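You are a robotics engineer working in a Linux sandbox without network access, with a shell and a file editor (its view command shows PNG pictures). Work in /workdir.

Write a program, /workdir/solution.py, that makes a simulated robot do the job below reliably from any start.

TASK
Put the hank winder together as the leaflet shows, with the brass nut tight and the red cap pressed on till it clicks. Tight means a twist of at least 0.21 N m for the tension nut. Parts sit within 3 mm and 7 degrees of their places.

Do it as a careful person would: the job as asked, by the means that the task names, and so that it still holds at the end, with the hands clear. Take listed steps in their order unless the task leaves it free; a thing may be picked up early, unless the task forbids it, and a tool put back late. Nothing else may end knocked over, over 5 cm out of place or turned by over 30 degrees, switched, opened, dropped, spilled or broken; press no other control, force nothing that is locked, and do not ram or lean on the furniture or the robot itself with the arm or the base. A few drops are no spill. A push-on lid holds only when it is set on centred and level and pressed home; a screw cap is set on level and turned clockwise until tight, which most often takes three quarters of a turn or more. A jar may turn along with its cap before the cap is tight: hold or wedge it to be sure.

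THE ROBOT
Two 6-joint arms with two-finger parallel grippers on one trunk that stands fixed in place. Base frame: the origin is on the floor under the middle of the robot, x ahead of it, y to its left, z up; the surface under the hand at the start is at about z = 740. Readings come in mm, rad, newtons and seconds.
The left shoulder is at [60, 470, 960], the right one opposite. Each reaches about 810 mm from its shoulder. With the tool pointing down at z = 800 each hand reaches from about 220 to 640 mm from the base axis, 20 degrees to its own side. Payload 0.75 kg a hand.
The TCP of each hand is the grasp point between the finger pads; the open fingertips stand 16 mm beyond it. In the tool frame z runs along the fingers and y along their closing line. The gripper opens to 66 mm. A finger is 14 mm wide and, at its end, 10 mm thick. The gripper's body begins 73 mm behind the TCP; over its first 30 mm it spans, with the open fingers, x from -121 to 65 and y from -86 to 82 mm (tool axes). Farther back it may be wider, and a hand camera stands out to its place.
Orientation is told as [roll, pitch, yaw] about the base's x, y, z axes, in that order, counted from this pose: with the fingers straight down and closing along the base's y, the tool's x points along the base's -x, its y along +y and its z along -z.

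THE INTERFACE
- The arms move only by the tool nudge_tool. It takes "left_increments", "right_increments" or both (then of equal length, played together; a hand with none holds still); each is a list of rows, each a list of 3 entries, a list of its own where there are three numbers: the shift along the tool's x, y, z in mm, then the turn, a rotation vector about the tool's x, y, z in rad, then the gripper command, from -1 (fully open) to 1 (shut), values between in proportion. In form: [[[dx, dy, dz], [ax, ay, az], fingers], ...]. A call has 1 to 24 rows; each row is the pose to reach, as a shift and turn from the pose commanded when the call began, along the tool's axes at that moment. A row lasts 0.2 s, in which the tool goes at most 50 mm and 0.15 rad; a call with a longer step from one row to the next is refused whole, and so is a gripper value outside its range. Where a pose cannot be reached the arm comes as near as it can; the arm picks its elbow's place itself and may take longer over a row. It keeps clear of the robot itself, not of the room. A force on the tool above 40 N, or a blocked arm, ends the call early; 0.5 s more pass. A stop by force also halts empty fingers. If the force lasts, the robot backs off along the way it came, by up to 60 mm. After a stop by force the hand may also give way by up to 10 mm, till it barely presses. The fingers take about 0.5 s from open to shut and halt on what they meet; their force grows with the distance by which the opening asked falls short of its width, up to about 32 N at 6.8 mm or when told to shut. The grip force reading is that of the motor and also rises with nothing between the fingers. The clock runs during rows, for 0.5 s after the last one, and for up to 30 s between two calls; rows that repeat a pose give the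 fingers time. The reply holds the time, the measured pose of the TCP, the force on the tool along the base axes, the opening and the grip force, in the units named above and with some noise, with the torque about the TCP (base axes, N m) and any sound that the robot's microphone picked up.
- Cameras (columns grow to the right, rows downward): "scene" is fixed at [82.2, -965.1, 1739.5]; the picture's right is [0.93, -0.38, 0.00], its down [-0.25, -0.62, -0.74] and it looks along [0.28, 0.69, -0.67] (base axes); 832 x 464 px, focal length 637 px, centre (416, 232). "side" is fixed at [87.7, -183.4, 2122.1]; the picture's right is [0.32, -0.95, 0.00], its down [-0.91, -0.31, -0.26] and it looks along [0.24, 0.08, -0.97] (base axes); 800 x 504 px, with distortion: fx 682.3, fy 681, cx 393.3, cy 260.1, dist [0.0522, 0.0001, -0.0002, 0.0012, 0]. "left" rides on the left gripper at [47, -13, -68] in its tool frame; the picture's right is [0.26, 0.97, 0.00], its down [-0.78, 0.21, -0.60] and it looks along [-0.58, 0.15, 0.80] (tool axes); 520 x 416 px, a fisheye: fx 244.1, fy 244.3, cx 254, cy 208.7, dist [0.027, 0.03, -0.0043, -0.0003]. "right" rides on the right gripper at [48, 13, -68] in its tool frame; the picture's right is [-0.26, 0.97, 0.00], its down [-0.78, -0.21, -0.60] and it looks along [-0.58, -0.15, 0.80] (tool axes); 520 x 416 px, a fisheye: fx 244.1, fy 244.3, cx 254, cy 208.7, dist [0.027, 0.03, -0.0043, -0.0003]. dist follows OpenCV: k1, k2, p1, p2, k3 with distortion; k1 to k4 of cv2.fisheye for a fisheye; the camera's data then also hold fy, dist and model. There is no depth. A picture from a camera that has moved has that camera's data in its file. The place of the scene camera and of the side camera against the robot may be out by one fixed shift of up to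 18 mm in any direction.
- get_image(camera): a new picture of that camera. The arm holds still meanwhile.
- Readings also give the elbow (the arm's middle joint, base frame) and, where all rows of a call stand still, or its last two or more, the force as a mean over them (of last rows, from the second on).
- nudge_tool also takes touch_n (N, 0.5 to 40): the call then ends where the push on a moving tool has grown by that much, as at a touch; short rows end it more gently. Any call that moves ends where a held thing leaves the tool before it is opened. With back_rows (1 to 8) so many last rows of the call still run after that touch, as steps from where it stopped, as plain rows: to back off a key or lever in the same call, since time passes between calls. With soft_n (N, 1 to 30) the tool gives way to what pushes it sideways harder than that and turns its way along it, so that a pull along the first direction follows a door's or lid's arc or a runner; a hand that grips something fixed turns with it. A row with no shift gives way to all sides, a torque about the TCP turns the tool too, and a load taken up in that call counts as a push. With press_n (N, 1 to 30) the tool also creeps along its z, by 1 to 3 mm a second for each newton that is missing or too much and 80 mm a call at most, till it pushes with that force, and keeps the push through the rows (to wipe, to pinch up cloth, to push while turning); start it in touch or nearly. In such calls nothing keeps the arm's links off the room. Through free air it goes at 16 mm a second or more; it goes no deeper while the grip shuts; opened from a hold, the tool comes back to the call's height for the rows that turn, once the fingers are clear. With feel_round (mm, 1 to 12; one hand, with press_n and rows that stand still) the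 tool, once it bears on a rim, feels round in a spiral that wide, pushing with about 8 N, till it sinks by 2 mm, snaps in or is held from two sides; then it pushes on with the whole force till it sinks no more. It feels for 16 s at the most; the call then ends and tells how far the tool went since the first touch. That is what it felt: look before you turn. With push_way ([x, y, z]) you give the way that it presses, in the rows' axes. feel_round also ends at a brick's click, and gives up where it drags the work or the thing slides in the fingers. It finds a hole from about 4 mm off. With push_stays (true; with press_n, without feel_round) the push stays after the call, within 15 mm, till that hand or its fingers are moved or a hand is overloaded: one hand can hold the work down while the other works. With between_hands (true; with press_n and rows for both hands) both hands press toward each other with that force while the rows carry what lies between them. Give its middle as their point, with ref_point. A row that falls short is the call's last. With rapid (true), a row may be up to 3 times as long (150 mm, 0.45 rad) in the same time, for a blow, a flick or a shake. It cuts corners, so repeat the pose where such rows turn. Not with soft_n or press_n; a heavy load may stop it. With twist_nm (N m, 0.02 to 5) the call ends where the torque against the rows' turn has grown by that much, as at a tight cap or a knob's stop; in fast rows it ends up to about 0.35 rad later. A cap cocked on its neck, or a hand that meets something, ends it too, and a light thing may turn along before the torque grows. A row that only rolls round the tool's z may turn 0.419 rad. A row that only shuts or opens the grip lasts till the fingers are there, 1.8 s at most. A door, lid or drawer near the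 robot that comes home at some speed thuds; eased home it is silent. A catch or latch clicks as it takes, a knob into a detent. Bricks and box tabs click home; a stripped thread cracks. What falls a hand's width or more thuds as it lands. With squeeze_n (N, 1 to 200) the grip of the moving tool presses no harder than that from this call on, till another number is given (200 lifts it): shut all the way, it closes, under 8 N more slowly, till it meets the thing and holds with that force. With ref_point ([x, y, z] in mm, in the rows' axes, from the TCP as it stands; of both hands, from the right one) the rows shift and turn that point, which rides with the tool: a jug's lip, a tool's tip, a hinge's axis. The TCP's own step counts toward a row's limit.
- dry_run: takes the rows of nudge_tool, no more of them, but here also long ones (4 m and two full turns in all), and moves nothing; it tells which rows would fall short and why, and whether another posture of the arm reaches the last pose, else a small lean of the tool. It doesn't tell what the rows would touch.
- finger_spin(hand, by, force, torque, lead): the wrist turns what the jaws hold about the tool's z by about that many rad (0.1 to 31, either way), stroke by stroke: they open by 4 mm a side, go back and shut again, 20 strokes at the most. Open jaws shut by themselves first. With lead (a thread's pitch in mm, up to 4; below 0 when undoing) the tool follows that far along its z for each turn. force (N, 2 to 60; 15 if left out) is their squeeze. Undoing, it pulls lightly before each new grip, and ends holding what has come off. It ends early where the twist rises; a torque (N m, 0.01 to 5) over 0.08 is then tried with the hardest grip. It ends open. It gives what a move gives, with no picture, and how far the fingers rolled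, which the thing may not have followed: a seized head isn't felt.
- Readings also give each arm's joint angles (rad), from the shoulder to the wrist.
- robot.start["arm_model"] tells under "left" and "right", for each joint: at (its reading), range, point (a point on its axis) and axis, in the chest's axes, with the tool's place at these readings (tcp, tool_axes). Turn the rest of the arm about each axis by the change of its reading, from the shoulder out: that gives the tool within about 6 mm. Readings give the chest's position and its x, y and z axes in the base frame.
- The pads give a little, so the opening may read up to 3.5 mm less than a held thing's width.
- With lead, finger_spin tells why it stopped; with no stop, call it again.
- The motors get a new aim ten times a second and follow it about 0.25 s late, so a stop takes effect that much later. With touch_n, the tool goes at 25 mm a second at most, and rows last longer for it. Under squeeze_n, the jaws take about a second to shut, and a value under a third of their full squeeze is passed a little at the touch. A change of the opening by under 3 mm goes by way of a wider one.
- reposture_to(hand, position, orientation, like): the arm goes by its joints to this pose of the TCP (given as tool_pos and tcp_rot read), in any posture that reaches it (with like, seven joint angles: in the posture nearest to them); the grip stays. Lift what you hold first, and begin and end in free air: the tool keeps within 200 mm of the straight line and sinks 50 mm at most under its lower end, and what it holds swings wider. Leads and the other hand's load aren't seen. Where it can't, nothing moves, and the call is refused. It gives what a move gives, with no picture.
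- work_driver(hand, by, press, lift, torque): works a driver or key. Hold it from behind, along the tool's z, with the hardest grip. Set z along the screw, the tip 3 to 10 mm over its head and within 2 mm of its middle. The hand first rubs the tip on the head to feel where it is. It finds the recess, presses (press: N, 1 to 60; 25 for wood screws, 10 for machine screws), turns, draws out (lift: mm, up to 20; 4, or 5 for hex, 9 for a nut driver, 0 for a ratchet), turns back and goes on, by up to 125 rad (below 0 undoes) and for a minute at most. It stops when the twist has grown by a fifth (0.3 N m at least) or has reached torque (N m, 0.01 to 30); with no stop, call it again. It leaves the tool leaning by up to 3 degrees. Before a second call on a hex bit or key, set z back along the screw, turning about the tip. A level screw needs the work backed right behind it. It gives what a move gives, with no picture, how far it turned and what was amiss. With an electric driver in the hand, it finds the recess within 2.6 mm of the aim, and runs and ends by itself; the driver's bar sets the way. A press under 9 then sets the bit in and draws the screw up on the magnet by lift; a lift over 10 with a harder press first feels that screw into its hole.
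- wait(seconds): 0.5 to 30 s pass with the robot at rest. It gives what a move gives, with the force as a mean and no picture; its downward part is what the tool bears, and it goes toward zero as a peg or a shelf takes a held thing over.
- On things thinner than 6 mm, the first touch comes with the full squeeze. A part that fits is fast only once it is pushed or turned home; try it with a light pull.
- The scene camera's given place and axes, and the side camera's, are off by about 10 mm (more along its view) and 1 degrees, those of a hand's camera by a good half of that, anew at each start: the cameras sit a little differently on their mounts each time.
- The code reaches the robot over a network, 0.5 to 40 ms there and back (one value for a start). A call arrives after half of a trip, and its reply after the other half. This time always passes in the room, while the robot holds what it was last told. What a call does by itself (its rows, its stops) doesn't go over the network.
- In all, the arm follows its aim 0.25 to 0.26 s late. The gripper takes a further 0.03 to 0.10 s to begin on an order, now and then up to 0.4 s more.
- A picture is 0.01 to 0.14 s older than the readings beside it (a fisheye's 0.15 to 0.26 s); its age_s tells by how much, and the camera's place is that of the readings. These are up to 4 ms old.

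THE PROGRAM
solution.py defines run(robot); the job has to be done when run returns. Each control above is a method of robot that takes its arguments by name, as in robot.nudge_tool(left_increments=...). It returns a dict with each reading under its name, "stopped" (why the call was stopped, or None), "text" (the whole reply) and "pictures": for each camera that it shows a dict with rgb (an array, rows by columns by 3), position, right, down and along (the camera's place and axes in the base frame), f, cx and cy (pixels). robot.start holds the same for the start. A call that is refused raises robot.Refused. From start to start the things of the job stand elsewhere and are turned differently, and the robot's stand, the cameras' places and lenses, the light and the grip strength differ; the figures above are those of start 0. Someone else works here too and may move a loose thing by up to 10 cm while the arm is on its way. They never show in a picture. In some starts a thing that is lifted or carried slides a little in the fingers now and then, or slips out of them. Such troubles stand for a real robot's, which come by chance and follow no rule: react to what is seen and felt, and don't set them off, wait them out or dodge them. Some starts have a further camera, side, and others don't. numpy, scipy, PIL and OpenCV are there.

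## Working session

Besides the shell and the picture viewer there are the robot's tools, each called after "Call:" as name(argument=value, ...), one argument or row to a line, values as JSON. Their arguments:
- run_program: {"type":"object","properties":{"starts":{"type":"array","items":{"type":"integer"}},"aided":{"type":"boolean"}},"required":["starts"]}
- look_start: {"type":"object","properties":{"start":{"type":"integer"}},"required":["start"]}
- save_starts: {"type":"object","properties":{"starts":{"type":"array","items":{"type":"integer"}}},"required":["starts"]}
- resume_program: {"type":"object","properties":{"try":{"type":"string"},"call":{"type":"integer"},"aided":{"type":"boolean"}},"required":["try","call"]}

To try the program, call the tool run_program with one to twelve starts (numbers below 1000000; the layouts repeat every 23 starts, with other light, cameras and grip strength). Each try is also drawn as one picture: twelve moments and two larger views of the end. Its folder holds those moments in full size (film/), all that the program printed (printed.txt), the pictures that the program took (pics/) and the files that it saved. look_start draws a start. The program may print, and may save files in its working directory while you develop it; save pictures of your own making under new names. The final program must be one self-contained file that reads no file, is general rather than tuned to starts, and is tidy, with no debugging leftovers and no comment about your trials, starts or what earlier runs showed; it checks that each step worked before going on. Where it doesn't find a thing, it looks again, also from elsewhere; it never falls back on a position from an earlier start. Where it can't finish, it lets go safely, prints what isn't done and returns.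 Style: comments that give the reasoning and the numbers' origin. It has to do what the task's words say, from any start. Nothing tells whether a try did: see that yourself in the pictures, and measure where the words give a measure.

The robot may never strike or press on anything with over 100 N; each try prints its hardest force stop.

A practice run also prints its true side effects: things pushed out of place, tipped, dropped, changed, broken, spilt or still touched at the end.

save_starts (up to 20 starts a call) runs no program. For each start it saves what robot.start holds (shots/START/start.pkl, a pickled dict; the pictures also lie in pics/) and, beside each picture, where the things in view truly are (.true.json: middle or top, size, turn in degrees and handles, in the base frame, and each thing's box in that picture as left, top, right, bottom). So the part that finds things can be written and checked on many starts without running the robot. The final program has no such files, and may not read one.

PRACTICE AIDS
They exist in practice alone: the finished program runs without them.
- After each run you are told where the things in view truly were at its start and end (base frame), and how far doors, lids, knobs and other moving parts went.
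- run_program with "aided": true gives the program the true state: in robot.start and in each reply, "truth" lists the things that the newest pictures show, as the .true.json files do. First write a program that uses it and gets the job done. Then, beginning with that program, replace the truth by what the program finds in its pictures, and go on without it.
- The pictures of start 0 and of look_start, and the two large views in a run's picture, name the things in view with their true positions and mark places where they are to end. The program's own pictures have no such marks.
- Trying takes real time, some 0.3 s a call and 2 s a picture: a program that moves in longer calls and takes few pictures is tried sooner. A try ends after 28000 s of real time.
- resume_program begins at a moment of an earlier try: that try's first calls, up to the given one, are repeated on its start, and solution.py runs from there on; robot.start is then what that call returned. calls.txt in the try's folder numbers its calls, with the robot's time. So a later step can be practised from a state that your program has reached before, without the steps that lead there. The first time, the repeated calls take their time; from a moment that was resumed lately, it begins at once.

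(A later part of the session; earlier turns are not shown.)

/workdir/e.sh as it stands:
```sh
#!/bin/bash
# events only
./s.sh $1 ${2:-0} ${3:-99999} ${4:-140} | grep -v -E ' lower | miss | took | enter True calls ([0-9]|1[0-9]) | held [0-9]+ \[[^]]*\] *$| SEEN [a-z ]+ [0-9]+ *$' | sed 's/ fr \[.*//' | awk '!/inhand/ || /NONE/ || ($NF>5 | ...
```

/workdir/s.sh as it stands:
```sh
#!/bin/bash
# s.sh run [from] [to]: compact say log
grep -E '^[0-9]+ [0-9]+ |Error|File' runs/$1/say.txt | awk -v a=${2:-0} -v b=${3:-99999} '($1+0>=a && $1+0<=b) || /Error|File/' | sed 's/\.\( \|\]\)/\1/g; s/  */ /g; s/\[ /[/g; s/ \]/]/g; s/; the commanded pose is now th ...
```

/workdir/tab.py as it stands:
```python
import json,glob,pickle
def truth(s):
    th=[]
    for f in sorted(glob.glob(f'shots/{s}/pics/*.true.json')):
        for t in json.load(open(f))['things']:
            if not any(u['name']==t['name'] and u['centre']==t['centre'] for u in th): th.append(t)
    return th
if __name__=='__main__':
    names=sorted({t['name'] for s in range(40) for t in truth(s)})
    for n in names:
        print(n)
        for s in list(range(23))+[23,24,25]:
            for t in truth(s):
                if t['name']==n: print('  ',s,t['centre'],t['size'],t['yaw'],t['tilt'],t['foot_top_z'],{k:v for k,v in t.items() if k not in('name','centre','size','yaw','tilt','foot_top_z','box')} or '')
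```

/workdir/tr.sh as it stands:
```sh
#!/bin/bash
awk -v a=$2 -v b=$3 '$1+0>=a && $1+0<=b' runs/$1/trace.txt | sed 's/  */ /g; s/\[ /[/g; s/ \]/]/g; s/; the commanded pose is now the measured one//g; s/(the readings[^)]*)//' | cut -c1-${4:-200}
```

```bash
cd /workdir; cat src/e_room.py src/f_plan.py
```

```text
# ------------------------------------------------------------------------------------------------ the room

BOARD_TOP, BASE_TOP, TALLEST = 749.0, 754.0, 816.0
# On the base, in its frame: place and height of the tip.
FEED_SPINDLE, ARM_SPINDLE, SOCKET = np.array([[0, 115, 834.6], [0, -65, 810.6], [0, 52, 774.0]])
STACKS = (FEED_SPINDLE, (WASHER, SPOOL, CONE, NUT)), (SOCKET, (GUIDE,)), (ARM_SPINDLE, (BUSH, ARM, CAP))
NUT_THREAD = 7.2  # how far above its seat the nut rests on the thread before it is turned
PAPER = ((-0.05, 0.2), (-0.15, 0.1), (0.35, 2.0))


def groundness(colours):
    table = np.exp(-0.5 * (norm(colours[..., :2]) / 0.03) ** 2) * (abs(colours[..., 2]) < 0.35)
    return np.maximum(table, np.maximum(*(norm(colours[..., :2] - c[:2]) < 0.1 for c in (WOOD, GREEN))))


def post(x, y, top, radius):
    points = block((-radius, -radius, top), (radius, radius, top), 1)
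    return points[norm(points[:, :2]) <= radius] + (x, y, 0)


def slab(x, y, top, half_x, half_y):
    return block((x - half_x, y - half_y, top), (x + half_x, y + half_y, top), 1.3)


def board_fittings():
    """The board's locating pins, rails, peg cups and the line guide's holder, in its frame."""
    pins = (-95, -120), (-95, -45), (-95, 30), (-95, 115), (-10, -125), (85, 115)
    return np.vstack([post(x, y, 755, 3) for x, y in pins] + [slab(-10, y, 757, 20, 4) for y in (-5, 85)]
                     + [post(90, y, 764, 11) for y in (-50, 20)] + [slab(90, -125, 765, 16, 13)])


def gripper_body():
    """Points on the rail, the cameras and the wrist, in tool axes, some 4 mm larger than measured."""
    return np.vstack([block((-37, -82, -102), (37, 82, -72), 9), block((35, -32, -100), (72, 32, -60), 9),
                      block((-124, -32, -142), (-60, 32, -92), 12), block((-45, -45, -240), (50, 45, -110), 25)])


@lru_cache(maxsize=32)
def gripper_fingers(width):
    """Points on both fingers, close enough together to notice a spindle."""
    rings = np.concatenate([finger(side, width, 5.0) for side in (1, -1)])
    between = (rings + np.roll(rings, 1, 1)) / 2
    return np.concatenate([rings, between[:, (1, 2, 5, 6)]], 1).reshape(-1, 3)


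BODY = gripper_body()
DECK = slab(130, 0, 838, 34, 650)  # the robot's own, which carries both arms: up to x = 160 and z = 833, and a margin


class Heights:
    """The height of whatever stands on the table, on a 2 mm grid."""

    CORNER, STEP, SIZE = np.array([100.0, -900.0]), 2.0, (450, 800)

    def __init__(self, z=None):
        self.z = np.full(self.SIZE, TABLE, np.float32) if z is None else z

    def cells(self, points):
        index = ((points[..., :2] - self.CORNER) / self.STEP + 0.5).astype(int)
        return np.clip(index[..., 0], 0, self.SIZE[0] - 1), np.clip(index[..., 1], 0, self.SIZE[1] - 1)

    def plus(self, *clouds):
        z = self.z.copy()
        for points in clouds:
            np.maximum.at(z, self.cells(points), points[:, 2])
        return Heights(z)

    def widened(self, margin, operation=cv2.dilate):
        size = 2 * round(margin / self.STEP) + 1
        return Heights(operation(self.z, cv2.getStructuringElement(cv2.MORPH_ELLIPSE if size > 3 else 0, (size, size))))

    def under(self, points):
        return self.z[self.cells(points)]

    def gap(self, poses, points):
        """For each pose, how far the lowest of the points is above what is under it."""
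        gaps = [np.zeros(0)]
        for first in range(0, len(poses), 100):
            moved = apply(poses[first:first + 100], points)
            gaps.append((moved[..., 2] - self.under(moved)).min(1))
        return np.concatenate(gaps)


def votes(views, points, tests, on_table=None):
    """For each colour test, the share of the pictures in which each point looks that colour; near ones count more.

    Floor and leaflet are pale as well, so paleness counts only where the line of sight ends on_table.
    """
    totals, weights = np.zeros((len(tests), len(points))), np.full(len(points), 0.15)
    for view in views:
        uv = view.project(points)
        weight = view.clear(uv) * np.minimum(250 / norm(points - view.eye), 1) ** 3
        seen = np.nonzero(weight > 0.08)[0]
        colours = view.colour(uv[seen])
        weights[seen] += weight[seen]
        behind = view.eye + (points[seen] - view.eye) * ((TABLE - view.eye[2]) / (points[seen, 2:] - view.eye[2]))
        for total, test in zip(totals, tests):
            total[seen] += weight[seen] * test(colours) * (on_table(behind) if test is paleness else 1)
    return totals / weights


def find_leaflet(views):
    """Pose of the middle of the leaflet's foot, 420 mm wide: paper behind that line and none in front of it."""
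    xs, ys, best = np.arange(450, 900, 4), np.arange(-700, 500, 4), (0.3, None)
    paper = votes(views, grid(xs, ys, [TABLE]), [partial(likeness, ranges=PAPER)]).reshape(len(xs), len(ys))
    for yaw in np.arange(-18, 19, 1.5) * DEG:
        spots = apply(about(Z, yaw), grid(xs, ys, [TABLE]))
        turned = sample(paper, (spots[:, 1::-1] - (ys[0], xs[0])) / 4).reshape(paper.shape)
        strip = cv2.blur(turned, (420 // 4, 3))
        score = (strip[4:] - strip[:-4]).ravel()
        if score.max() > best[0]:
            best = score.max(), pose(yaw * Z, spots[score.argmax() + 2 * len(ys)])
    return best[1]


def find_table(views, known):
    """The table's near edge (x) and left edge (y), going outward from a spot known to be on it."""
    xs, ys = known[0] - np.arange(0, 400, 4), known[1] + np.arange(0, 400, 4)
    ground = votes(views, grid(xs, ys, [TABLE]), [groundness]).reshape(len(xs), len(ys))
    rows, columns = (np.percentile(ground, 88, axis) for axis in (1, 0))
    return xs[np.cumsum(rows - 0.5).argmax()], ys[np.cumsum(columns - 0.5).argmax()]


def leaflet_points(foot):
    """The sheet leans back 134 mm on its way up to 265 mm; it is taken 8 mm nearer and 25 mm wider on either side."""
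    points = block((-8, -235, 0), (200, 235, 0), 1.3)
    points[:, 2] = np.minimum((points[:, 0] + 10) * 265 / 134, 275)
    return apply(foot, points)


class Part:
    def __init__(self, shape):
        self.shape = shape
        self.pose = None  # unknown until it is found
        self.last_seen = None
        self.views = []  # the pictures that show it where it lies now
        self.fitted = False  # in its place on the winder

    @property
    def middle(self):
        return apply(self.pose, self.shape.middle)


def telling_views(views, spot, count=3):
    """The nearest pictures that show spot well and from clearly different directions."""
    around = spot + 12 * np.vstack([np.eye(3), -np.eye(3)])
    shown = {view: view.clear(view.project(around)).mean() for view in views}
    chosen = []
    for view in sorted(views, key=lambda view: norm(view.eye - spot) / (shown[view] + 0.01) ** 2):
        if shown[view] > 0.6 and all(angle(view.eye - spot, other.eye - spot) > 15 * DEG for other in chosen):
            chosen.append(view)
    return chosen[:count]


class Room:
    def __init__(self, calibration):
        self.calibration = calibration
        self.parts = [Part(shape) for shape in (WASHER, SPOOL, CONE, NUT, GUIDE, BUSH, ARM, CAP, PEG, PEG)]
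        self.leaflet = self.near_edge = self.left_edge = None
        self.fixtures, self.mapped_base = Heights(), np.eye(4)

    @property
    def board(self):
        return BOARD.pose(self.calibration.state)

    @property
    def base(self):
        return BASE.pose(self.calibration.state)

    def map_fixtures(self):
        """Everything but the parts. Until the leaflet is found, a long one is assumed close behind the board."""
        for part in self.parts:
            if part.fitted:  # it has gone along with the base
                part.pose = self.base @ inv(self.mapped_base) @ part.pose
        self.mapped_base = self.base
        on_board = np.vstack([slab(0, 0, BOARD_TOP, *BOARD.half), board_fittings()])
        on_base = np.vstack([slab(0, 0, BASE_TOP, *BASE.half), post(*FEED_SPINDLE, 4), post(*ARM_SPINDLE, 4),
                             slab(*SOCKET, 16, 13), slab(0, -400, 800, 250, 170)])  # the last is the other kit
        feet = [self.leaflet] if self.leaflet is not None else [
            at((self.board[0, 3] + 170, y, TABLE)) for y in (-400, 0, 400)]
        self.fixtures = Heights().plus(apply(self.board, on_board), apply(self.base, on_base), DECK,
                                       *map(leaflet_points, feet))

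    def heights(self, without=None):
        return self.fixtures.plus(*(apply(part.pose, part.shape.solid) for part in self.parts
                                    if part.pose is not None and part is not without))

    def loose(self, besides=None):
        return [part for part in self.parts if part.pose is not None and not part.fitted and part is not besides]

    def gone(self, part, view):
        """Whether a picture has a clear line of sight to where the part was, and does not show it there."""
        shape = part.shape
        points, normals = apply(part.pose, shape.faces[:, :3]), rotate(part.pose, shape.faces[:, 3:])
        sight = unit(view.eye - points)
        steps = points + sight * np.arange(12, 130, 4)[:, None, None]
        open_view = (self.heights(without=part).widened(4).under(steps) < steps[..., 2]).all(0)
        facing = np.maximum(dot(sight, normals), 0) * shape.shows_paint(sight, normals)
        weight = facing * open_view * view.shows(points) * (norm(view.eye - points) < 260)
        paint = shape.likeness(view.colour(view.project(points)))
        return weight.sum() > 0.5 * facing.sum() and weight @ paint < 0.15 * weight.sum()

    def on_table(self, points):
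        """Which points lie over the open table, at least 6 mm inside its edges and in front of the leaflet."""
        inside = (points[:, 0] > self.near_edge + 6) & (points[:, 1] < self.left_edge - 6)
        if self.leaflet is None:
            return inside
        behind, beside, _ = apply(inv(self.leaflet), points).T
        return inside & ((behind < -6) | (abs(beside) > 225 + np.maximum(behind, 0)))

    def fit(self, shape, views, guesses):
        """Fit a loose part. If it seems to stand flat on table, board or base, it is tried exactly so as well:
        pictures from above tell its height and tilt less well than that does."""
        fit = Fit(shape, views, guesses)
        T = fit.pose if axis_of(fit.pose)[2] > 0 else flipped(shape, fit.pose)
        x, y, bottom = place_of(T)
        level = max([TABLE] + [top for plate, top in ((BOARD, BOARD_TOP), (BASE, BASE_TOP)) if np.all(
            abs(apply(inv(plate.pose(self.calibration.state)), place_of(T))[:2]) < plate.half)])
        if angle(axis_of(T), Z) < 15 * DEG and abs(bottom - level) < 10:
            T = frame(T[:3, 0], Z, (x, y, level))
            T = T if axis_of(fit.pose)[2] > 0 else flipped(shape, T)
            flat = Fit(shape, views, T[None], (5, 3, 2, 1.2), (20, 20, 0.2, 0.003, 0.003, 0.6))
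            if flat.score > 0.85 * fit.score:
                return flat
        return fit

    def find(self, parts, views):
        """Find these parts in the pictures: fit each shape where its colour shows from all sides, best fits first."""
        xs, ys = np.arange(self.near_edge - 10, 780, 3), np.arange(self.base[1, 3] - 230, self.left_edge + 10, 3)
        spots = grid(xs, ys, [TABLE])
        spots[:, 2] = self.fixtures.widened(6, cv2.erode).under(spots)

        def blurred(values, size):
            return cv2.GaussianBlur(values.reshape(len(xs), -1), (0, 0), size / 3).ravel()

        shapes = list(dict.fromkeys(part.shape for part in parts))
        tests = [paleness if shape.paints[0] is PALE else partial(likeness, ranges=shape.paints[0]) for shape in shapes]
        levels = np.array([votes(views, spots + height * Z, tests, self.on_table) for height in (9, 22, 40)])
        candidates = []
        for k, shape in enumerate(shapes):
            strength = (spots[:, 2] < 760) * np.max([blurred(level, 0.5 * min(shape.radius, 16))
                                      for level in levels[:3 if shape.height > 30 else 2, k]], 0)
            extent = max(shape.radius, shape.height / 2)
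            lookalikes = sum(part.shape.paints[0] is shape.paints[0] for part in self.parts)
            for tried in range(lookalikes + 2):
                if strength.max() < (0.1 if tried < lookalikes else 0.3):
                    break
                spot = spots[strength.argmax()].copy()
                core = (norm(spots - spot) < 1.7 * extent) & (strength > 0.7 * strength.max())
                spot[:2] = spots[core, :2].mean(0)
                strength[norm(spots[:, :2] - spot[:2]) < 1.1 * extent + 8] = 0
                chosen = telling_views(views, spot + 12 * Z)
                if len(chosen) > 1:
                    candidates.append((self.fit(shape, chosen, resting_poses(shape, spot)), shape, chosen))
        for part in parts:
            part.pose = None
        for fit, shape, chosen in sorted(candidates, key=lambda candidate: -candidate[0].score):
            middle = apply(fit.pose, shape.middle)
            taken = any(norm(part.middle - middle) < 16 for part in self.parts if part.pose is not None)
            wanted = [part for part in parts if part.shape is shape and part.pose is None]
            if wanted and not taken and fit.good:
                wanted[0].pose, wanted[0].views = fit.pose, chosen
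# ------------------------------------------------------------------------------------------------ planning a move

# Where to take hold: x and z on the part, its width there, azimuth of the closing line, cost. The lower the hold,
# the more of the pads is on the part. The winding arm is taken by an end only to bring it nearer.
HOLDS = {
    WASHER: [(0, 6.5, 42, 0, 0), (0, 8.5, 42, 0, 0.4), (0, 10.5, 42, 0, 1.2)],
    SPOOL: [(0, 20, 56, 0, 0), (0, 28, 56, 0, 0.2), (0, 35, 56, 0, 0.8)],
    CONE: [(0, 5.8, 36, 0, 0), (0, 7.5, 36, 0, 0.6)],
    NUT: [(0, 11, 32, 0, 0), (0, 13, 32, 0, 0.2), (0, 16, 32, 0, 1)],
    GUIDE: [(0, z, width, azimuth, cost) for z, cost in ((30, 0), (38, 0.2), (46, 0.8))
            for width, azimuth in ((12, 0), (18, 90))],
    BUSH: [(0, 13, 26, 0, 0), (0, 18, 26, 0, 0.2), (0, 23, 26, 0, 0.8)],
    ARM: [(0, 7, 28, 0, 0), (0, 11, 28, 0, 0.4)] + [(x, 9, 28, 0, abs(x) / 50) for x in (-65, -35, 35, 65)],
    CAP: [(0, 7.5, 22, 0, 0), (0, 10, 22, 0, 0.3), (0, 13, 22, 0, 1)],
    PEG: [(0, 23, 16, 0, 0), (0, 30, 16, 0, 0.6), (0, 40, 16, 0, 1), (0, 50, 16, 0, 1.3)],
}


def way_out(T):
    """The direction nearest to upward that keeps the fingers in their planes."""
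    closing = T[..., :3, 1]
    return unit(Z - closing * closing[..., 2:])


class Grasp:
    """A way to hold a part. lean: between the tool's axis and the part's, about the closing line."""

    def __init__(self, shape, hold, lean):
        x, z, self.width, azimuth, cost = hold
        self.tool = at((x, 0, z)) @ about(Z, azimuth * DEG) @ about(Y, lean) @ POINTING_DOWN @ at(-BITE)
        self.fits = x == 0 and abs(lean) < 56 * DEG
        self.opening = min(OPEN, (2 * shape.radius if shape.round else self.width) + 14)  # 7 mm clear on either side
        # Below 0 the camera sees the part from the side, which shows its tilt best.
        self.cost = cost + (1.6 if lean < 0 else 2.4) * min(abs(lean), np.pi - abs(lean)) ** 2


class Space:
    """Tells how good tool poses are, among all things but the part to be moved."""

    def __init__(self, room, part):
        others = room.heights(without=part)
        self.tight, self.wide = others.widened(2), others.widened(8)
        self.body = room.heights().widened(4)

    def costs(self, hand, tools, opening, rise=60, picking=False, near=False):
        """Infinite where the gripper would touch, or where the pose or the one rise above it is out of reach.

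        near: a pose that takes little moving is preferred.
        """
        costs = np.full(len(tools), np.inf)
        index = np.nonzero(axis_of(tools)[:, 2] < -np.cos(63 * DEG))[0]
        for up in (0, rise):
            index = index[room_to_limits(hand.joints_for(at(up * Z) @ tools[index])) > 0]
        fingers = gripper_fingers(opening)
        for back in (0, 25) if picking else (0,):
            index = index[self.tight.gap(at(back * way_out(tools[index])) @ tools[index], fingers) > 1.0]
        index = index[(self.body if picking else self.wide).gap(tools[index], BODY) > 2]
        q, raised = (hand.joints_for(at(up * Z) @ tools[index]) for up in (0, rise))
        costs[index] = (0.8 * (self.wide.gap(tools[index], fingers[::3]) < 0)
                        + 0.5 * (self.wide.gap(tools[index], BODY[::5]) < 15)
                        + 1.5 * abs(tools[index, 2, 1]) + 0.4 * (1 + axis_of(tools[index])[:, 2])
                        + 7 * np.maximum(STRETCHED - np.minimum(q, raised)[:, 2], 0)
                        + 2 * np.maximum(0.55 - q[:, 4], 0)  # a nearly straight wrist is singular too
                        + 0.15 * q[:, 3] ** 2 + 0.03 * q[:, 5] ** 2 + 0.8 * near * np.minimum(norm(q - hand.q), 0.8))
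        return costs


class Seat:
    """Where a part is to be let go, as poses that will all do, and how far above that it meets its spindle or hole."""

    def __init__(self, poses, depth=0.0):
        self.poses, self.pose, self.depth, self.final = poses, poses[0], depth, depth > 0


class Move:
    """A part picked with a hand at a tool pose and taken to a seat."""

    def __init__(self, cost=np.inf, hand=None, grasp=None, tool=None, seat=None):
        self.cost, self.hand, self.grasp, self.tool, self.seat = cost, hand, grasp, tool, seat


class Planner:
    """Chooses how to get a part to its seat: at once, or by way of a free spot."""

    RELAY = 2.0  # the cost of setting a part down on the way

    def __init__(self, room, hands, part, seat):
        self.room, self.hands, self.part, self.shape, self.seat = room, hands, part, part.shape, seat
        self.space = Space(room, part)
        self.grasps = [[Grasp(self.shape, hold, lean * DEG) for lean in range(-180, 180, 5)] for hold in HOLDS[self.shape]]
        self.upright = [[grasp for grasp in row[24:49:2] if grasp.fits] for row in self.grasps[:2]]
        self.known = {}

    def fitting_cost(self, hand, grasp):
        """Of putting the part in its seat with this grasp."""
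        if grasp.fits and (hand, grasp) not in self.known:
            costs = self.space.costs(hand, self.seat.poses @ grasp.tool, grasp.opening, self.seat.depth + 25)
            reach = norm((place_of(self.seat.pose) - SHOULDER[hand.side])[:2])
            self.known[hand, grasp] = costs.min() + max(reach - 620, 0) / 40  # a stretched arm is the less exact
        return self.known.get((hand, grasp), np.inf)

    def picks(self, T, grasps, near=None):
        """For each hand and grasp, the best way to pick the part up from pose T."""
        shape = self.shape
        if shape.round:  # so that one of the spins has the closing line level
            T = frame(Z + 1e-3 * X, axis_of(T), place_of(T))
        poses = np.concatenate([side @ spins(shape) for side in ([T, flipped(shape, T)] if shape.reversible else [T])])
        variants = [(poses, 0)]
        if shape is ARM:  # it rolls into line with the pads as they close, which lets the tool lean across it
            variants += [(poses @ at(shape.middle) @ about(X, skew * DEG) @ at(-shape.middle), 0.07 * abs(skew))
                         for skew in (7, -7, 14, -14, 21, -21)]
        elif abs(T[2, 2]) < 0.7:  # a thin part on its side leaves little room under its axis
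            variants.append((at(2.5 * Z) @ poses, 0.6))
        extra = np.repeat([cost for _, cost in variants], len(poses))
        poses = np.concatenate([poses for poses, _ in variants])
        moves = []
        for hand in self.hands:
            for row in grasps:
                tools = poses @ np.array([grasp.tool for grasp in row])[:, None]
                costs = self.space.costs(hand, tools.reshape(-1, 4, 4), row[0].opening, picking=True, near=hand is near)
                costs = costs.reshape(len(row), -1) + extra + 0.7 * (near not in (None, hand))
                moves += [Move(cost.min() + grasp.cost, hand, grasp, tool[cost.argmin()])
                          for grasp, cost, tool in zip(row, costs, tools) if cost.min() < np.inf]
        return sorted(moves, key=lambda move: move.cost)

    def direct(self, picks):
        best = Move()
        for move in picks:
            if move.cost < best.cost and move.cost + self.fitting_cost(move.hand, move.grasp) < best.cost:
                best = Move(move.cost + self.fitting_cost(move.hand, move.grasp), move.hand, move.grasp, move.tool, self.seat)
        return best

    def free_spots(self, away_from=None, count=4):
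        """Flat, roomy spots on or beside the board, as well within both arms' reach as may be."""
        board, base = place_of(self.room.board), place_of(self.room.base)
        reach = min(self.shape.radius, 30) + 8
        spots = grid(board[0] + np.arange(-165, 100, 8), np.arange(base[1], board[1] + 130, 8), [0])
        heights = self.space.tight
        spots[:, 2] = heights.under(spots)
        flat = heights.widened(reach).under(spots) - heights.widened(0.6 * reach, cv2.erode).under(spots) < 1
        spots = spots[flat & (spots[:, 2] < BOARD_TOP + 1) & (spots[:, 0] > self.room.near_edge + 55)]
        if away_from is not None:
            spots = spots[norm(spots[:, :2] - away_from[:2]) > 120]
        right, left = (norm((spots - SHOULDER[side])[:, :2]) for side in ("right", "left"))
        costs = np.maximum(right - 560, 0) / 40 + np.maximum(left - 560, 0) / 80
        for margin in (12, 25, 45):
            costs += np.minimum((heights.widened(reach + margin).under(spots) - spots[:, 2]) / 30, 0.5)
        chosen = []
        for spot in spots[np.argsort(costs)]:
            if len(chosen) < count and all(norm(spot - other) > 40 for other in chosen):
                chosen.append(spot)
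        return chosen

    def set_down(self, spot, tilt, grasp):
        """The part's poses, all round, resting on spot with its axis tilted about the closing line."""
        T = about(grasp.tool[:3, 1], tilt) @ at(-self.shape.middle)
        return at(spot - Z * apply(T, self.shape.solid)[:, 2].min()) @ about(Z, np.arange(0, 360, 15) * DEG) @ T

    def onward_cost(self, T):
        """Of the move that follows once the part rests at T, if there is room for it; 6 stands for a further relay."""
        key = tuple(np.r_[place_of(T), axis_of(T), T[:2, 0] ** 2, T[0, 0] * T[1, 0]][:6 if self.shape.round else 9].round(2))
            self.known[key] = np.inf
            if self.space.wide.gap(T[None], self.shape.solid[::7]) > -1:
                cost = self.direct(self.picks(T, self.upright[:1 if self.shape is ARM else 2])).cost
                self.known[key] = min(cost, np.inf if self.shape is ARM else 6)

    def relay(self, picks, best, away_from=None):
        """Set the part down upright, or so nearly that it falls upright; failing that, on its side."""
        # A peg stands on its thin pin only if set down straight; the squat parts right themselves from 25 degrees.
        slack = () if self.shape in (PEG, GUIDE, ARM) else (8, -8, 16, -16, 24, -24)
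        tilts = [(tilt, 0.06 * abs(tilt)) for tilt in (0, *slack)]
        if self.shape is not ARM:
            tilts += [(tilt, 3 + 0.03 * (abs(tilt) - 90)) for tilt in (90, -90, 105, -105)]
        for spot in self.free_spots(away_from):
            for move in picks:
                for tilt, penalty in tilts:
                    cost = move.cost + self.RELAY + penalty
                    tool = move.grasp.tool
                    if cost < best.cost and axis_of(about(tool[:3, 1], tilt * DEG) @ tool)[2] < -0.49:
                        poses = self.set_down(spot, tilt * DEG, move.grasp)
                        rests = self.set_down(spot, round(tilt / 90) * 90 * DEG, move.grasp)
                        costs = cost + self.space.costs(move.hand, poses @ tool, move.grasp.opening)
                        costs += [self.onward_cost(T) if so_far < best.cost else np.inf for T, so_far in zip(rests, costs)]
                        if costs.min() < best.cost:
                            seat = Seat(poses[costs < costs.min() + 0.6])
                            best = Move(costs.min(), move.hand, move.grasp, move.tool, seat)
        return best

    def plan(self, near=None, away_from=None):
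        """The first move of the best way to the seat, or else to a spot away_from a place; None if there is none."""
        picks = self.picks(self.part.pose, self.grasps, near)
        best = self.direct(picks) if away_from is None else Move()
        if picks and best.cost > self.RELAY + picks[0].cost:
            best = self.relay(picks, best, away_from)
        return best if best.hand else None
```

```bash
cd /workdir; cat dbg.py off.py; ./e.sh 016_start0
```

```text
import pickle,time,traceback,builtins
np.set_printoptions(precision=1,suppress=True,linewidth=170)
LIMIT=2000; import resource
LOG=[]; CALLS=[]; EXTRA={'calls':CALLS}; NOW={'t':0,'n':0}; JOB=[]
_say=open('say.txt','w'); _tr=open('trace.txt','w')
def say(*a): builtins.print('%d %.0f'%(NOW['n'],NOW['t']),*a,file=_say,flush=True)
def print(*a,**k):
    if 'file' not in k: say('PRINT',*a)
    if 'file' in k or re.match('The winder is|Not done|CRASH|pics',str(a[0])): builtins.print(*a,**k)
_look=Hand.look
def look(self):
    v=_look(self); d={k:getattr(v,k) for k in('q','width','focal','centre','dist','read_mount','white')}; d.update(png=cv2.imencode('.png',v.raw)[1],side=self.side,tag=EXTRA.get('tag',''),truth=self.reading.get('truth'),time=self.reading['time'],state=self.calibration.state.copy(),load=self.load and (self.load.part.shape.name,self.load.tool,self.load.pose),call=NOW['n'],parts=[(p.pose,p.fitted) for p in JOB[0].room.parts]); v.n=len(LOG); v.log=d; LOG.append(d); return v
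Hand.look=look
def save(job): r=job.room; EXTRA['room']=(r.leaflet,r.near_edge,r.left_edge); pickle.dump((LOG,job.calibration.state,EXTRA),open('log.pkl','wb'))
def deg(a): return np.round(np.degrees(a),1)
def desc(T,shape): return '%s %s tilt %.0f'%(shape.name,apply(T,shape.middle).round(1),np.degrees(angle(axis_of(T),Z))) if T is not None else shape.name+' NONE'
class Spy:
    def __init__(s,r): s.r=r; s.start=r.start; s.Refused=r.Refused
    def __getattr__(s,name):
        def call(**k):
            o=getattr(s.r,name)(**k); NOW['n']+=1
            if name=='get_image':
                if 'heard' in o.get('text',''): say('! image heard')
                return o
            if o['time']>LIMIT: raise SystemError('time limit')
            NOW['t']=o['time']; side=k.get('hand') or ('left' if 'left_increments' in k else 'right')
            rows=k.get(side+'_increments',[]); extra=[l for l in o['text'].split('\n') if not re.match(r'(left_|right_|time|chest|\w+ joints allow|stops so far)',l)]
            print(NOW['n'],'%.1f'%o['time'],side[0],len(rows),{a:b for a,b in k.items() if 'incr' not in a} or '',np.array(o[side+'_tool_pos']),'F',np.array(o[side+'_ft_force']),'w',o[side+'_width'],'q',np.array2string(np.array(o[side+'_joint angles'])[[0,1,3,4,5,6]],precision=2),' '.join(extra)[:300],file=_tr,flush=True)
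            if o['stopped'] or 'heard' in o['text'] or 'out of reach' in o['text']: say('!',side[0],re.sub(r'stopped in row|\(\w+ hand\)|\(the readings.*?\)|; the commanded.*?one','',' '.join(extra))[:120])
            return o
        return call
def wrap(cls,name,after=None,before=None):
    f=getattr(cls,name)
    def g(self,*a,**k):
        b=before(self,*a,**k) if before else None; n=NOW['n']; r=f(self,*a,**k)
        if after: after(self,r,b,NOW['n']-n,*a,**k)
        return r
    setattr(cls,name,g)
F=lambda h:np.array(h.reading[h.side+'_ft_force'])
wrap(Worker,'__init__',lambda s,*a:JOB.append(s))
wrap(Worker,'survey',lambda s,*a:say('survey',len(LOG),'leaflet',s.room.leaflet is not None and place_of(s.room.leaflet),'missing',[p.shape.name for p in s.room.parts if p.pose is None]))
wrap(Worker,'search',lambda s,r,b,n,parts,*a:say('search',len(LOG),[desc(p.pose,p.shape) for p in parts]))
wrap(Worker,'find_plates',lambda s,*a:say('plates',s.calibration.state[30:]))
wrap(Worker,'look_at_base',lambda s,r,b,*a:(BASE not in r.edges or norm(s.calibration.state[33:35]-b[33:35])>1) and say('base',r.n,BASE in r.edges,(s.calibration.state-b)[33:]*(1,1,57.3)),lambda s,*a:s.calibration.state.copy())
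wrap(Handler,'take',lambda s,r,b,n,p,m:say('took w',m.hand.width),lambda s,p,m:say('MOVE',len(LOG)-1,desc(p.pose,p.shape),m.hand.side[0],'lean %.0f z %.0f'%(np.degrees(np.arctan2(-m.grasp.tool[0,2]-m.grasp.tool[1,2],-m.grasp.tool[2,2])),apply(m.grasp.tool,BITE)[2]),'cost %.1f'%m.cost,'final' if m.seat.final else 'relay tilt %.0f'%np.degrees(angle(axis_of(m.seat.pose),Z))))
wrap(Handler,'straddle',lambda s,r,b,n,p,m:say(' miss',m.hand.miss(m.tool,BITE)))
def _m(s,r,b,n,l,v):
    v.log['seen']=r
    if r is None: return say(' inhand',v.n,'NONE')
    d=r@inv(l.pose); e=place_of(v.tool@r-s.seat_of(l.part).pose); say(' inhand',v.n,apply(d,BITE)-BITE,'tilt',deg(turn_of(d)[1]),'err %s'%e if norm(e)<15 else '')
wrap(Handler,'measure',_m)
import inspect as _i
def _caller(): return _i.currentframe().f_back.f_back.f_back.f_code.co_name
wrap(Hand,'lower',lambda h,r,b,n,g,p,step,*a:_caller()!='straddle' and say('  lower',_caller(),step,'from',b,'to',h.miss(g,p),'F %.0f'%F(h)[2]),lambda h,g,p,*a:h.miss(g,p))
wrap(Assembler,'seen_seated',lambda s,r,b,n,p,v:say('SEEN' if r else 'NOT SEEN',p.shape.name,v[0].n,'+%d'%n if n else ''))
wrap(Assembler,'enter',lambda s,r,b,n,h,*a:say(' enter',r is not None,'calls',n,'fr',h.friction))
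wrap(Assembler,'held_pose',lambda s,r,b,n,l,v:say(' held',v.n,place_of(r-s.seat_of(l.part).pose),'' if s.seated(l.part,r) else 'DOUBT'))
TW=[]
wrap(Assembler,'twist',lambda s,r,*a:TW.append(round(r*100)))
wrap(Assembler,'screw_down',lambda s,*a:(say('screw',s.nut_tight,TW),TW.clear()))
wrap(Assembler,'tighten',lambda s,r,*a:TW.append(r),lambda s,*a:TW.append('T'))
wrap(Assembler,'press',lambda s,r,b,n,h,t,p:say(' press',n,s.cap_holds,h.miss(t,p)))
wrap(Assembler,'straighten',lambda s,*a:say('STRAIGHTENED'))
wrap(Handler,'follow_arm',lambda s,*a:say(' arm',deg(turn_of(inv(s.seat_of(s.part(ARM)).pose)@s.part(ARM).pose)[2]),place_of(inv(s.seat_of(s.part(ARM)).pose)@s.part(ARM).pose)))
_run=run
def run(robot):
    try: _run(Spy(robot))
    except Exception: say(traceback.format_exc()); print('CRASH')
    finally:
        save(JOB[0]); print('pics',len(LOG),'cpu %.0f'%time.process_time(),'mem',resource.getrusage(0).ru_maxrss//1024,'fitted',sum(p.fitted for p in JOB[0].room.parts))
import pickle,sys
import lib
from lib import *
from mont import mont
from crop import crop
from calv import grid as drawgrid
np.set_printoptions(precision=2,suppress=True,linewidth=170)
class FakeHand:
    def __init__(s,side,cal): s.side=side; s.calibration=cal; s.casts=[]; s.slots=slice(0,15) if side=='left' else slice(15,30)
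    tool_at=Hand.tool_at; joints_for=Hand.joints_for
def load(run):
    LOG,state=pickle.load(open(f'runs/{run}/log.pkl','rb'))[:2]; cal=Calibration(); cal.state=state; hs={s:FakeHand(s,cal) for s in SHOULDER}; V=[]
    for d in LOG:
        v=View.__new__(View); v.__dict__.update(d); v.raw=d['raw'] if 'raw' in d else cv2.imdecode(d['png'],1); v.hand=hs[d['side']]; v.edges={}; v.locate(); V.append(v)
    return V,cal,hs
def plane(v,T,u,w,ur,wr,k,gamma=.6,step=10):
    U,W=np.meshgrid(np.arange(*ur,1/k),np.arange(wr[1],wr[0],-1/k)); P=apply(T,(U[...,None]*u+W[...,None]*w).reshape(-1,3)).reshape(U.shape+(3,))
    im=sample(v.raw,v.project(P))[...,::-1]; im=(255*(im/255.)**gamma).astype(np.uint8)
    return drawgrid(im,ur[0],-wr[1],k,step,ysign=-1)
from tab import truth
def gauge(cal,s):
    th={t['name']:t for t in truth(s)}; b=th['winder parts board']
    return BOARD.pose(cal.state)@inv(pose((b['yaw']+90)*DEG*Z,(*b['centre'][:2],0)))
def loadold(s):
    fn=f'v/old{s}.pkl'
    import os
    if not os.path.exists(fn):
        log,pics=pickle.load(open(f'runs/006_start{s}/log.pkl','rb')); cal=Calibration(); hs={k:FakeHand(k,cal) for k in SHOULDER}; W=[]; found=False
        for p in [p for p in pics if p['cam']=='right']+[p for p in pics if p['cam']=='left']:
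            h=hs[p['cam']]; h.q=inverse(h.side,read_pose(p['state'],h.side)); h.width=p['state'][h.side+'_width']; v=View(h,p); v.balance(); W.append(v)
            if not found: found=cal.find_plates(v)
            if found and h.width>60: cal.add(v,True)
        os.makedirs(f'runs/old_start{s}',exist_ok=True)
        pickle.dump(([dict({k:getattr(v,k) for k in('q','width','raw','focal','centre','dist','read_mount','white')},side=v.hand.side,tag='') for v in W if v.width>60],cal.state),open(f'runs/old_start{s}/log.pkl','wb')); open(fn,'w')
    return load(f'old_start{s}')
NAMES={'cork drag washer':WASHER,'feed spool':SPOOL,'tension cone':CONE,'line guide':GUIDE,'arm bush':BUSH,'winding arm':ARM,'hank peg':PEG,'tension nut':NUT,'spindle cap':CAP}
def overlay(v,shape,T,size=200,r=None,text=''):
    c=apply(T,shape.middle); uv=v.project(c); r=244/norm(v.eye-c)*(r or max(shape.radius,shape.height/2)*1.35+8); im=crop(v.raw[...,::-1].copy(),*uv,r,size)
    e=shape.edges; eye=apply(inv(T),v.eye); a,b=(dot(eye-e[:,:3],e[:,k:k+3])>0 for k in(6,9)); m=((a!=b)|a&(e[:,15]>0))&shape.unhidden(e[:,:3],eye)
    U=v.project(apply(T,e[m,:3]))
    for u,ok in zip((U-uv)*size/(2*r)+size/2-.5,v.clear(U)): cv2.circle(im,(int(u[0]*16),int(u[1]*16)),12,(255,0,255) if ok else (0,128,0),-1,cv2.LINE_AA,4)
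    cv2.putText(im,text,(2,12),0,.42,(0,255,255)); return im
def best_views(V,c,n=3):
    W=sorted([v for v in V if v.clear(v.project(c+15*np.vstack([np.eye(3),-np.eye(3)]))).all()],key=lambda v:norm(v.eye-c)); out=[]
    for v in W:
        if len(out)<n and all(angle(v.eye-c,w.eye-c)>.3 for w in out): out.append(v)
    return out
def getrun(s): return load(f'008_start{s}') if s in(0,22) else loadold(s)
import glob as _g
def getrun(s):
    r=[f.split('/')[1] for f in sorted(_g.glob(f'runs/*_start{s}/log.pkl')) if not f.startswith(('runs/old','runs/00') ) or f.startswith(('runs/008','runs/009'))]
    for run in r[::-1]:
        try:
            o=load(run)
            if len(o[0])>=15: return o
        except Exception: pass
    return loadold(s)
def loadat(run):
    """views located with the state that followed them"""
    V,cal,hs=load(run); S=[v.state for v in V[1:]]+[cal.state]
    for v,s in zip(V,S): v.after=s; v.locate(s)
    return V,cal,hs
SH={s.name:s for s in NAMES.values()}
def inhand(v):
    name,gt,T0=v.load; shape=SH[name]
    G=np.array([at(BITE+sh)@about(Y,t*DEG)@at(-BITE)@inv(gt) for sh in [(0,0,0)]+[(x,0,z) for x in(-4,4) for z in(-4,4)] for t in(0,-12,12,-28,28)])
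    return shape,Fit(shape,[v],v.tool@G,(4,3,2,1.2,.8),(6,.5,6,.015,.3,.015),v.tool)
3 6 plates [486.3 -14.8 -0.1 450.6 -373.7 -0.1]
60 179 survey 19 leaflet [752 -220.4 740] missing []
65 214 MOVE 19 cork washer [407 84.3 755] tilt 0 r lean -30 z 8 cost 1.2 final
151 315 enter False calls 74
177 342 enter True calls 23
194 374 MOVE 24 line guide [561.8 -131.4 775] tilt 0 r lean -15 z 30 cost 2.2 relay tilt 0
219 414 MOVE 27 spool [651.7 -46.9 760.4] tilt 0 r lean -45 z 28 cost 2.8 final
228 430 ! r 14 : the force on the tool passed its limit at 40 N 
229 431 ! r 5 : the force on the tool passed its limit at 40 N 
233 444 inhand 28 [-0.7 -0 8.7] tilt 11.5 
235 447 base 29 False [-0.1 -0 -0]
248 461 held 30 [0.5 1.2 61.1] DOUBT
251 465 base 31 False [-0.1 0.1 -0]
255 478 plates [472.2 -6.9 -0 460.8 -366.2 -0]
278 514 base 34 False [-0 0 0]
282 529 MOVE 35 cone [309.8 -44.2 748.1] tilt 0 r lean -5 z 6 cost 0.1 final
318 577 MOVE 39 nut [513.1 18.2 758.9] tilt 0 r lean -30 z 11 cost 0.7 final
401 746 ! r 16 : the torque grew by the amount asked
414 758 screw True [0, 2, -1, 4, 8, 3, 8, 14, 15, 'T', 12, 20, 31, 26, 33, 38, 39, 44, True]
417 766 MOVE 45 line guide [346.4 2.3 775] tilt 0 r lean -0 z 30 cost 0.0 final
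455 818 SEEN line guide 48 +3
458 829 MOVE 50 bush [453.6 190.4 754] tilt 0 l lean -0 z 13 cost 2.0 relay tilt 0
487 877 MOVE 53 bush [346.8 -6.8 762.9] tilt 0 r lean -0 z 13 cost 0.0 final
529 940 MOVE 57 winding arm [582 96 762] tilt 15 l lean -30 z 9 cost 4.4 relay tilt 0
555 992 MOVE 60 winding arm [419.3 -110.4 757.3] tilt 0 r lean -0 z 7 cost 0.1 final
585 1032 arm -0.3 [-0.1 -0.2 0]
588 1040 MOVE 64 red cap [301.5 74.6 749.4] tilt 0 r lean -10 z 8 cost 0.1 final
612 1074 ! r heard: snap
613 1075 press 2 True [0.2 -0.4 1.4]
620 1089 MOVE 67 peg [312.4 180.4 773.6] tilt 0 r lean -40 z 23 cost 1.2 final
635 1123 inhand 68 [-4.5 0.5 20.1] tilt 85.3 
635 1123 arm -0.3 [-0.1 0.1 -0]
635 1123 PRINT The peg: as it lies in the fingers, it cannot be put there.
640 1147 inhand 69 [-3.8 -0.7 10.9] tilt 22.4 
662 1194 search 74 ['peg [397.1 -84.7 757.9] tilt 88']
662 1194 PRINT Setting the peg aside: not where it was: peg.
666 1210 MOVE 74 peg [397.2 -84.7 757.7] tilt 88 r lean -55 z 23 cost 2.0 final
679 1238 base 75 True [-2 2.1 -0.1]
679 1238 arm -1.4 [-0.7 -0 -0.1]
689 1250 ! r heard: pop
714 1276 enter True calls 35
717 1278 base 76 False [-0 -0 -0]
721 1284 base 77 True [1.3 -0.4 0.2]
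725 1293 NOT SEEN peg 77 +4
725 1293 PRINT The peg: it is not seen in its place.
777 1421 search 101 ['peg NONE']
777 1421 PRINT The peg: it is not to be found.
826 1526 search 122 ['peg NONE']
826 1526 PRINT The peg: it is not to be found.
882 1666 search 143 ['peg NONE']
882 1666 PRINT The peg: it is not to be found.
932 1770 search 164 ['peg NONE']
932 1770 PRINT The peg: it is not to be found.
987 1905 search 185 ['peg NONE']
987 1905 PRINT The peg: it is not to be found.
1031 2000 Traceback (most recent call last):
 File "solution.py", line 2146, in run
 File "solution.py", line 2068, in run
 File "solution.py", line 2052, in assemble
 File "solution.py", line 1988, in install
 File "solution.py", line 2114, in g
 File "solution.py", line 1630, in search
 File "solution.py", line 1585, in sweep
 File "solution.py", line 1574, in look_at
 File "solution.py", line 1490, in travel
 File "solution.py", line 1512, in cross
 File "solution.py", line 909, in play
 File "solution.py", line 861, in send
 File "solution.py", line 2104, in call
 if o['time']>LIMIT: raise SystemError('time limit')
SystemError: time limit
1031 2000 PRINT CRASH
1031 2000 PRINT pics 203 cpu 188 mem 246 fitted 8
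```

```bash
cd /workdir; ./s.sh 016_start0 620 730; cat t10.py t11.py; ./tr.sh 016_start0 672 716 150; tail -30 runs/016_start0/printed.txt; ls runs/016_start0
```

```text
620 1089 MOVE 67 peg [312.4 180.4 773.6] tilt 0 r lean -40 z 23 cost 1.2 final
628 1103 miss [0 -1.1 -0.6]
630 1106 took w 14.3
635 1123 inhand 68 [-4.5 0.5 20.1] tilt 85.3 
635 1123 arm -0.3 [-0.1 0.1 -0]
635 1123 PRINT The peg: as it lies in the fingers, it cannot be put there.
640 1147 inhand 69 [-3.8 -0.7 10.9] tilt 22.4 
645 1169 inhand 70 [-3.1 -0.4 8] tilt 4.1 
654 1180 lower set_down 2.5 from [-1.6 0.1 18.7] to [0.5 0.2 2.6] F 4
662 1194 search 74 ['peg [397.1 -84.7 757.9] tilt 88']
662 1194 PRINT Setting the peg aside: not where it was: peg.
666 1210 MOVE 74 peg [397.2 -84.7 757.7] tilt 88 r lean -55 z 23 cost 2.0 final
673 1219 miss [-0.1 -0.6 0.9]
675 1223 took w 14.3
679 1238 base 75 True [-2 2.1 -0.1]
679 1238 inhand 75 [-0.7 -0.1 1.4] tilt 4.8 
679 1238 arm -1.4 [-0.7 -0 -0.1]
689 1250 ! r heard: pop
689 1250 lower enter 2.5 from [0.2 0.2 15.5] to [-1.3 0.6 5.5] F 9
702 1264 lower enter 2.5 from [-0.8 0.2 14.5] to [1.5 0.1 4.6] F 9
714 1276 lower enter 2.5 from [-0.1 -0.2 12.4] to [0.4 -0.2 -0.5] F 4
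714 1276 enter True calls 35 fr [1 1.1 0.8 0.9 1 0.9]
716 1278 lower insert 3 from [0 0 4.5] to [-1.4 -0.5 -0.8] F 6
717 1278 base 76 False [-0 -0 -0]
717 1278 held 76 [-2.3 -0.4 -0.8] 
721 1284 base 77 True [1.3 -0.4 0.2]
725 1293 NOT SEEN peg 77 +4
725 1293 PRINT The peg: it is not seen in its place.
 File "solution.py", line 2146, in run
 File "solution.py", line 2068, in run
 File "solution.py", line 2052, in assemble
 File "solution.py", line 1988, in install
 File "solution.py", line 2114, in g
 File "solution.py", line 1630, in search
 File "solution.py", line 1585, in sweep
 File "solution.py", line 1574, in look_at
 File "solution.py", line 1490, in travel
 File "solution.py", line 1512, in cross
 File "solution.py", line 909, in play
 File "solution.py", line 861, in send
 File "solution.py", line 2104, in call
 if o['time']>LIMIT: raise SystemError('time limit')
SystemError: time limit
from off import *
import sys
# t10.py run:view ... : overlay of the in-hand fit
ims=[]
cache={}
for a in sys.argv[1:]:
    run,ns=a.split(':'); 
    if run not in cache: cache[run]=loadat(run)
    V,cal,hs=cache[run]
    for n in map(int,ns.split(',')):
        v=V[n]; shape=SH[v.load[0]]
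        T=v.tool@(v.seen if getattr(v,'seen',None) is not None else v.load[2])
        ims.append(overlay(v,shape,T,300,text=f'{run[4:]} {n}'))
mont(ims,4)
from off import *
import sys
# t11.py run idx views: overlay of part idx's pose as known after each view
ims=[]
for a in sys.argv[1:]:
    run,idx,ns=a.split(':'); V,cal,hs=loadat(run); idx=int(idx); shape=Room(cal).parts[idx].shape
    for n in map(int,ns.split(',')):
        v=V[n]; T=V[n+1].parts[idx][0] if n+1<len(V) else None
        if T is None: T=next(w.parts[idx][0] for w in V[n::-1] if w.parts[idx][0] is not None)
        ims.append(overlay(v,shape,T,300,text=f'{run[4:]} {n}'))
mont(ims,4)
672 1218.4 r 2 [397. -84.5 770.3] F [-17.6 -14.4 6.7] w 34.7 q [0.64 0.94 1.17 0.6 1.29 1.09] 
673 1219.4 r 2 [397.5 -84.1 770.1] F [-10.4 -8.6 8.] w 35.3 q [0.64 0.94 1.17 0.6 1.29 1.08] 
674 1220.5 r 3 {'squeeze_n': 200} [397.8 -83.7 770.1] F [0.5 -0.4 7.5] w 14.3 q [0.64 0.94 1.17 0.6 1.29 1.08] 
675 1222.6 r 8 [396. -85.1 800.1] F [11.9 9.2 -9.2] w 14.3 q [0.64 0.88 1.18 0.59 1.34 1.11] 
676 1228.2 r 24 [417.1 -182.7 874.1] F [20.3 11.2 -5.7] w 14.3 q [0.44 0.72 1.27 0.58 1.59 -0.05] 
677 1233.6 r 24 [449.7 -305.6 908.2] F [-22.9 -3. -0.3] w 14.3 q [0.16 0.75 1.17 0.56 1.92 -1.62] 
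678 1238.3 r 21 [469.3 -367.9 858.9] F [4.6 0.7 5.1] w 14.3 q [0.02 0.93 1.06 0.53 1.99 -2.53] 
680 1241.8 r 9 [471.2 -369.6 845.5] F [-23.3 -0.4 5.2] w 14.3 q [0.01 1.02 0.99 0.57 2.05 -2.5] 
681 1242.9 r 2 [472.3 -369.8 841.5] F [-10.9 0.3 4.8] w 14.3 q [0.01 1.02 0.98 0.57 2.05 -2.51] 
682 1243.8 r 2 [471.8 -370. 841.3] F [-1.6 0.5 1.8] w 14.3 q [0.01 1.03 0.98 0.57 2.05 -2.51] 
683 1244.8 r 2 [471.5 -369.4 841.5] F [-3.8 -0.3 2.4] w 14.3 q [0.01 1.03 0.98 0.58 2.05 -2.5] 
684 1245.7 r 2 [470.9 -369.3 839.1] F [-13.5 -0.3 4.3] w 14.3 q [0.01 1.03 0.98 0.58 2.05 -2.5] 
685 1246.7 r 2 [471.2 -369.3 837.3] F [-20.2 0.6 4.] w 14.3 q [0.01 1.03 0.98 0.58 2.04 -2.51] 
686 1247.6 r 2 [470.7 -368.9 835.6] F [-18.8 0.1 4.9] w 14.3 q [0.01 1.04 0.98 0.58 2.04 -2.51] 
687 1248.6 r 2 [470.2 -368.9 833.9] F [-9.6 -0.5 5.1] w 14.3 q [0.01 1.04 0.98 0.58 2.04 -2.51] 
688 1249.5 r 2 [470.1 -369.1 832.9] F [-19.2 0.8 7.4] w 14.3 q [0.01 1.04 0.98 0.58 2.04 -2.51] 
689 1250.5 r 2 [470.3 -369. 831.5] F [-8.4 -0.8 9.2] w 14.3 q [0.01 1.05 0.98 0.58 2.04 -2.52] heard: pop
690 1252.2 r 6 [470.3 -368.4 854.3] F [27.3 -1. -8.] w 14.3 q [0.01 1. 1. 0.58 2.06 -2.49] 
691 1253.8 r 5 [470. -367.6 842.1] F [0.2 0.9 4.5] w 14.3 q [0.01 1.02 1. 0.58 2.04 -2.5] 
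692 1254.7 r 2 [470.6 -367.5 841.3] F [0.9 -0.5 3.9] w 14.3 q [0.01 1.02 1. 0.58 2.04 -2.5] 
693 1255.6 r 2 [470.8 -368.5 840.9] F [-0.4 1. 3.5] w 14.3 q [0.01 1.02 1. 0.58 2.04 -2.51] 
694 1256.5 r 2 [470.9 -368.7 841.1] F [-2.7 0.7 3.5] w 14.3 q [0.01 1.02 1. 0.58 2.04 -2.51] 
695 1257.5 r 2 [470.6 -368.8 841.] F [-4.3 0.2 1.8] w 14.3 q [0.01 1.02 1. 0.58 2.04 -2.51] 
696 1258.4 r 2 [470. -367.9 840.6] F [-3.5 0. 4.1] w 14.3 q [0.01 1.02 1. 0.57 2.04 -2.51] 
697 1259.4 r 2 [471.3 -368.2 837.2] F [-4.7 0.8 3.9] w 14.3 q [0.01 1.02 1. 0.57 2.02 -2.51] 
698 1260.3 r 2 [471. -368.3 836.9] F [5.6 -0.1 4.1] w 14.3 q [0.01 1.02 1. 0.57 2.02 -2.51] 
699 1261.3 r 2 [470.8 -368.4 834.1] F [-8.8 0.1 6.] w 14.3 q [0.01 1.03 1. 0.57 2.02 -2.52] 
700 1262.2 r 2 [470.5 -368.1 832.2] F [-11.3 0.8 6.5] w 14.3 q [0.01 1.03 1. 0.57 2.02 -2.52] 
701 1263.1 r 2 [471. -368.4 831.4] F [-24.9 0.9 9.1] w 14.3 q [0.01 1.03 1. 0.57 2.02 -2.52] 
702 1264.1 r 2 [471.8 -368.1 830.8] F [5.7 -1.6 9.1] w 14.3 q [0.01 1.03 1. 0.57 2.01 -2.52] 
703 1265.8 r 6 [469.9 -369.8 850.3] F [25.8 0.9 -9.7] w 14.3 q [0.01 1. 1. 0.58 2.05 -2.51] 
704 1266.8 r 2 [469.9 -369.5 841.4] F [1.6 0.6 4.2] w 14.3 q [0.01 1.01 1.01 0.57 2.03 -2.51] 
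705 1267.7 r 2 [469.2 -369.6 839.8] F [7.4 0.4 2.2] w 14.3 q [0.01 1.02 1.01 0.57 2.03 -2.51] 
706 1268.6 r 2 [469.8 -368.7 839.7] F [2.6 0.5 3.2] w 14.3 q [0.01 1.02 1.01 0.58 2.03 -2.51] 
707 1269.6 r 2 [469.8 -368.7 839.5] F [-6.1 0.4 3.8] w 14.3 q [0.01 1.02 1.01 0.58 2.03 -2.51] 
708 1270.5 r 2 [469.6 -369.6 838.6] F [-13.9 -0.4 4.7] w 14.3 q [0.01 1.02 1.01 0.57 2.03 -2.52] 
709 1271.4 r 2 [469.5 -369.4 838.5] F [-15.2 -0.1 4.9] w 14.3 q [0.01 1.02 1.01 0.57 2.03 -2.52] 
710 1272.4 r 2 [469.1 -369.2 835.2] F [-6.9 -1. 5.2] w 14.3 q [0.01 1.02 1.01 0.57 2.02 -2.52] 
711 1273.3 r 2 [468.8 -369.5 833.3] F [-6.5 -0.2 4.8] w 14.3 q [0.01 1.03 1.01 0.57 2.02 -2.52] 
712 1274.4 r 2 [470. -369.3 829.4] F [-6.1 0.6 5.] w 14.3 q [0.01 1.03 1.01 0.57 2.01 -2.52] 
713 1275.3 r 2 [469.6 -369.5 828.5] F [0.1 0. 4.1] w 14.3 q [0.01 1.03 1.01 0.57 2.01 -2.53] 
714 1276.3 r 2 [469.9 -369.3 825.6] F [3.5 -0.6 3.5] w 14.3 q [0.01 1.04 1.01 0.57 2. -2.53] 
715 1277.2 r 2 [469.5 -369.3 823.] F [-2.5 -0.6 6.6] w 14.3 q [0.01 1.04 1.01 0.56 2. -2.53] 
716 1278.1 r 2 [468.8 -369.7 820.3] F [-20.5 -0.3 6.3] w 14.3 q [0.01 1.05 1.01 0.56 2. -2.53] 
CRASH
pics 203 cpu 188 mem 246 fitted 8
calls.txt
film
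film.png
log.pkl
pics
printed.txt
say.txt
solution.py
trace.txt
```

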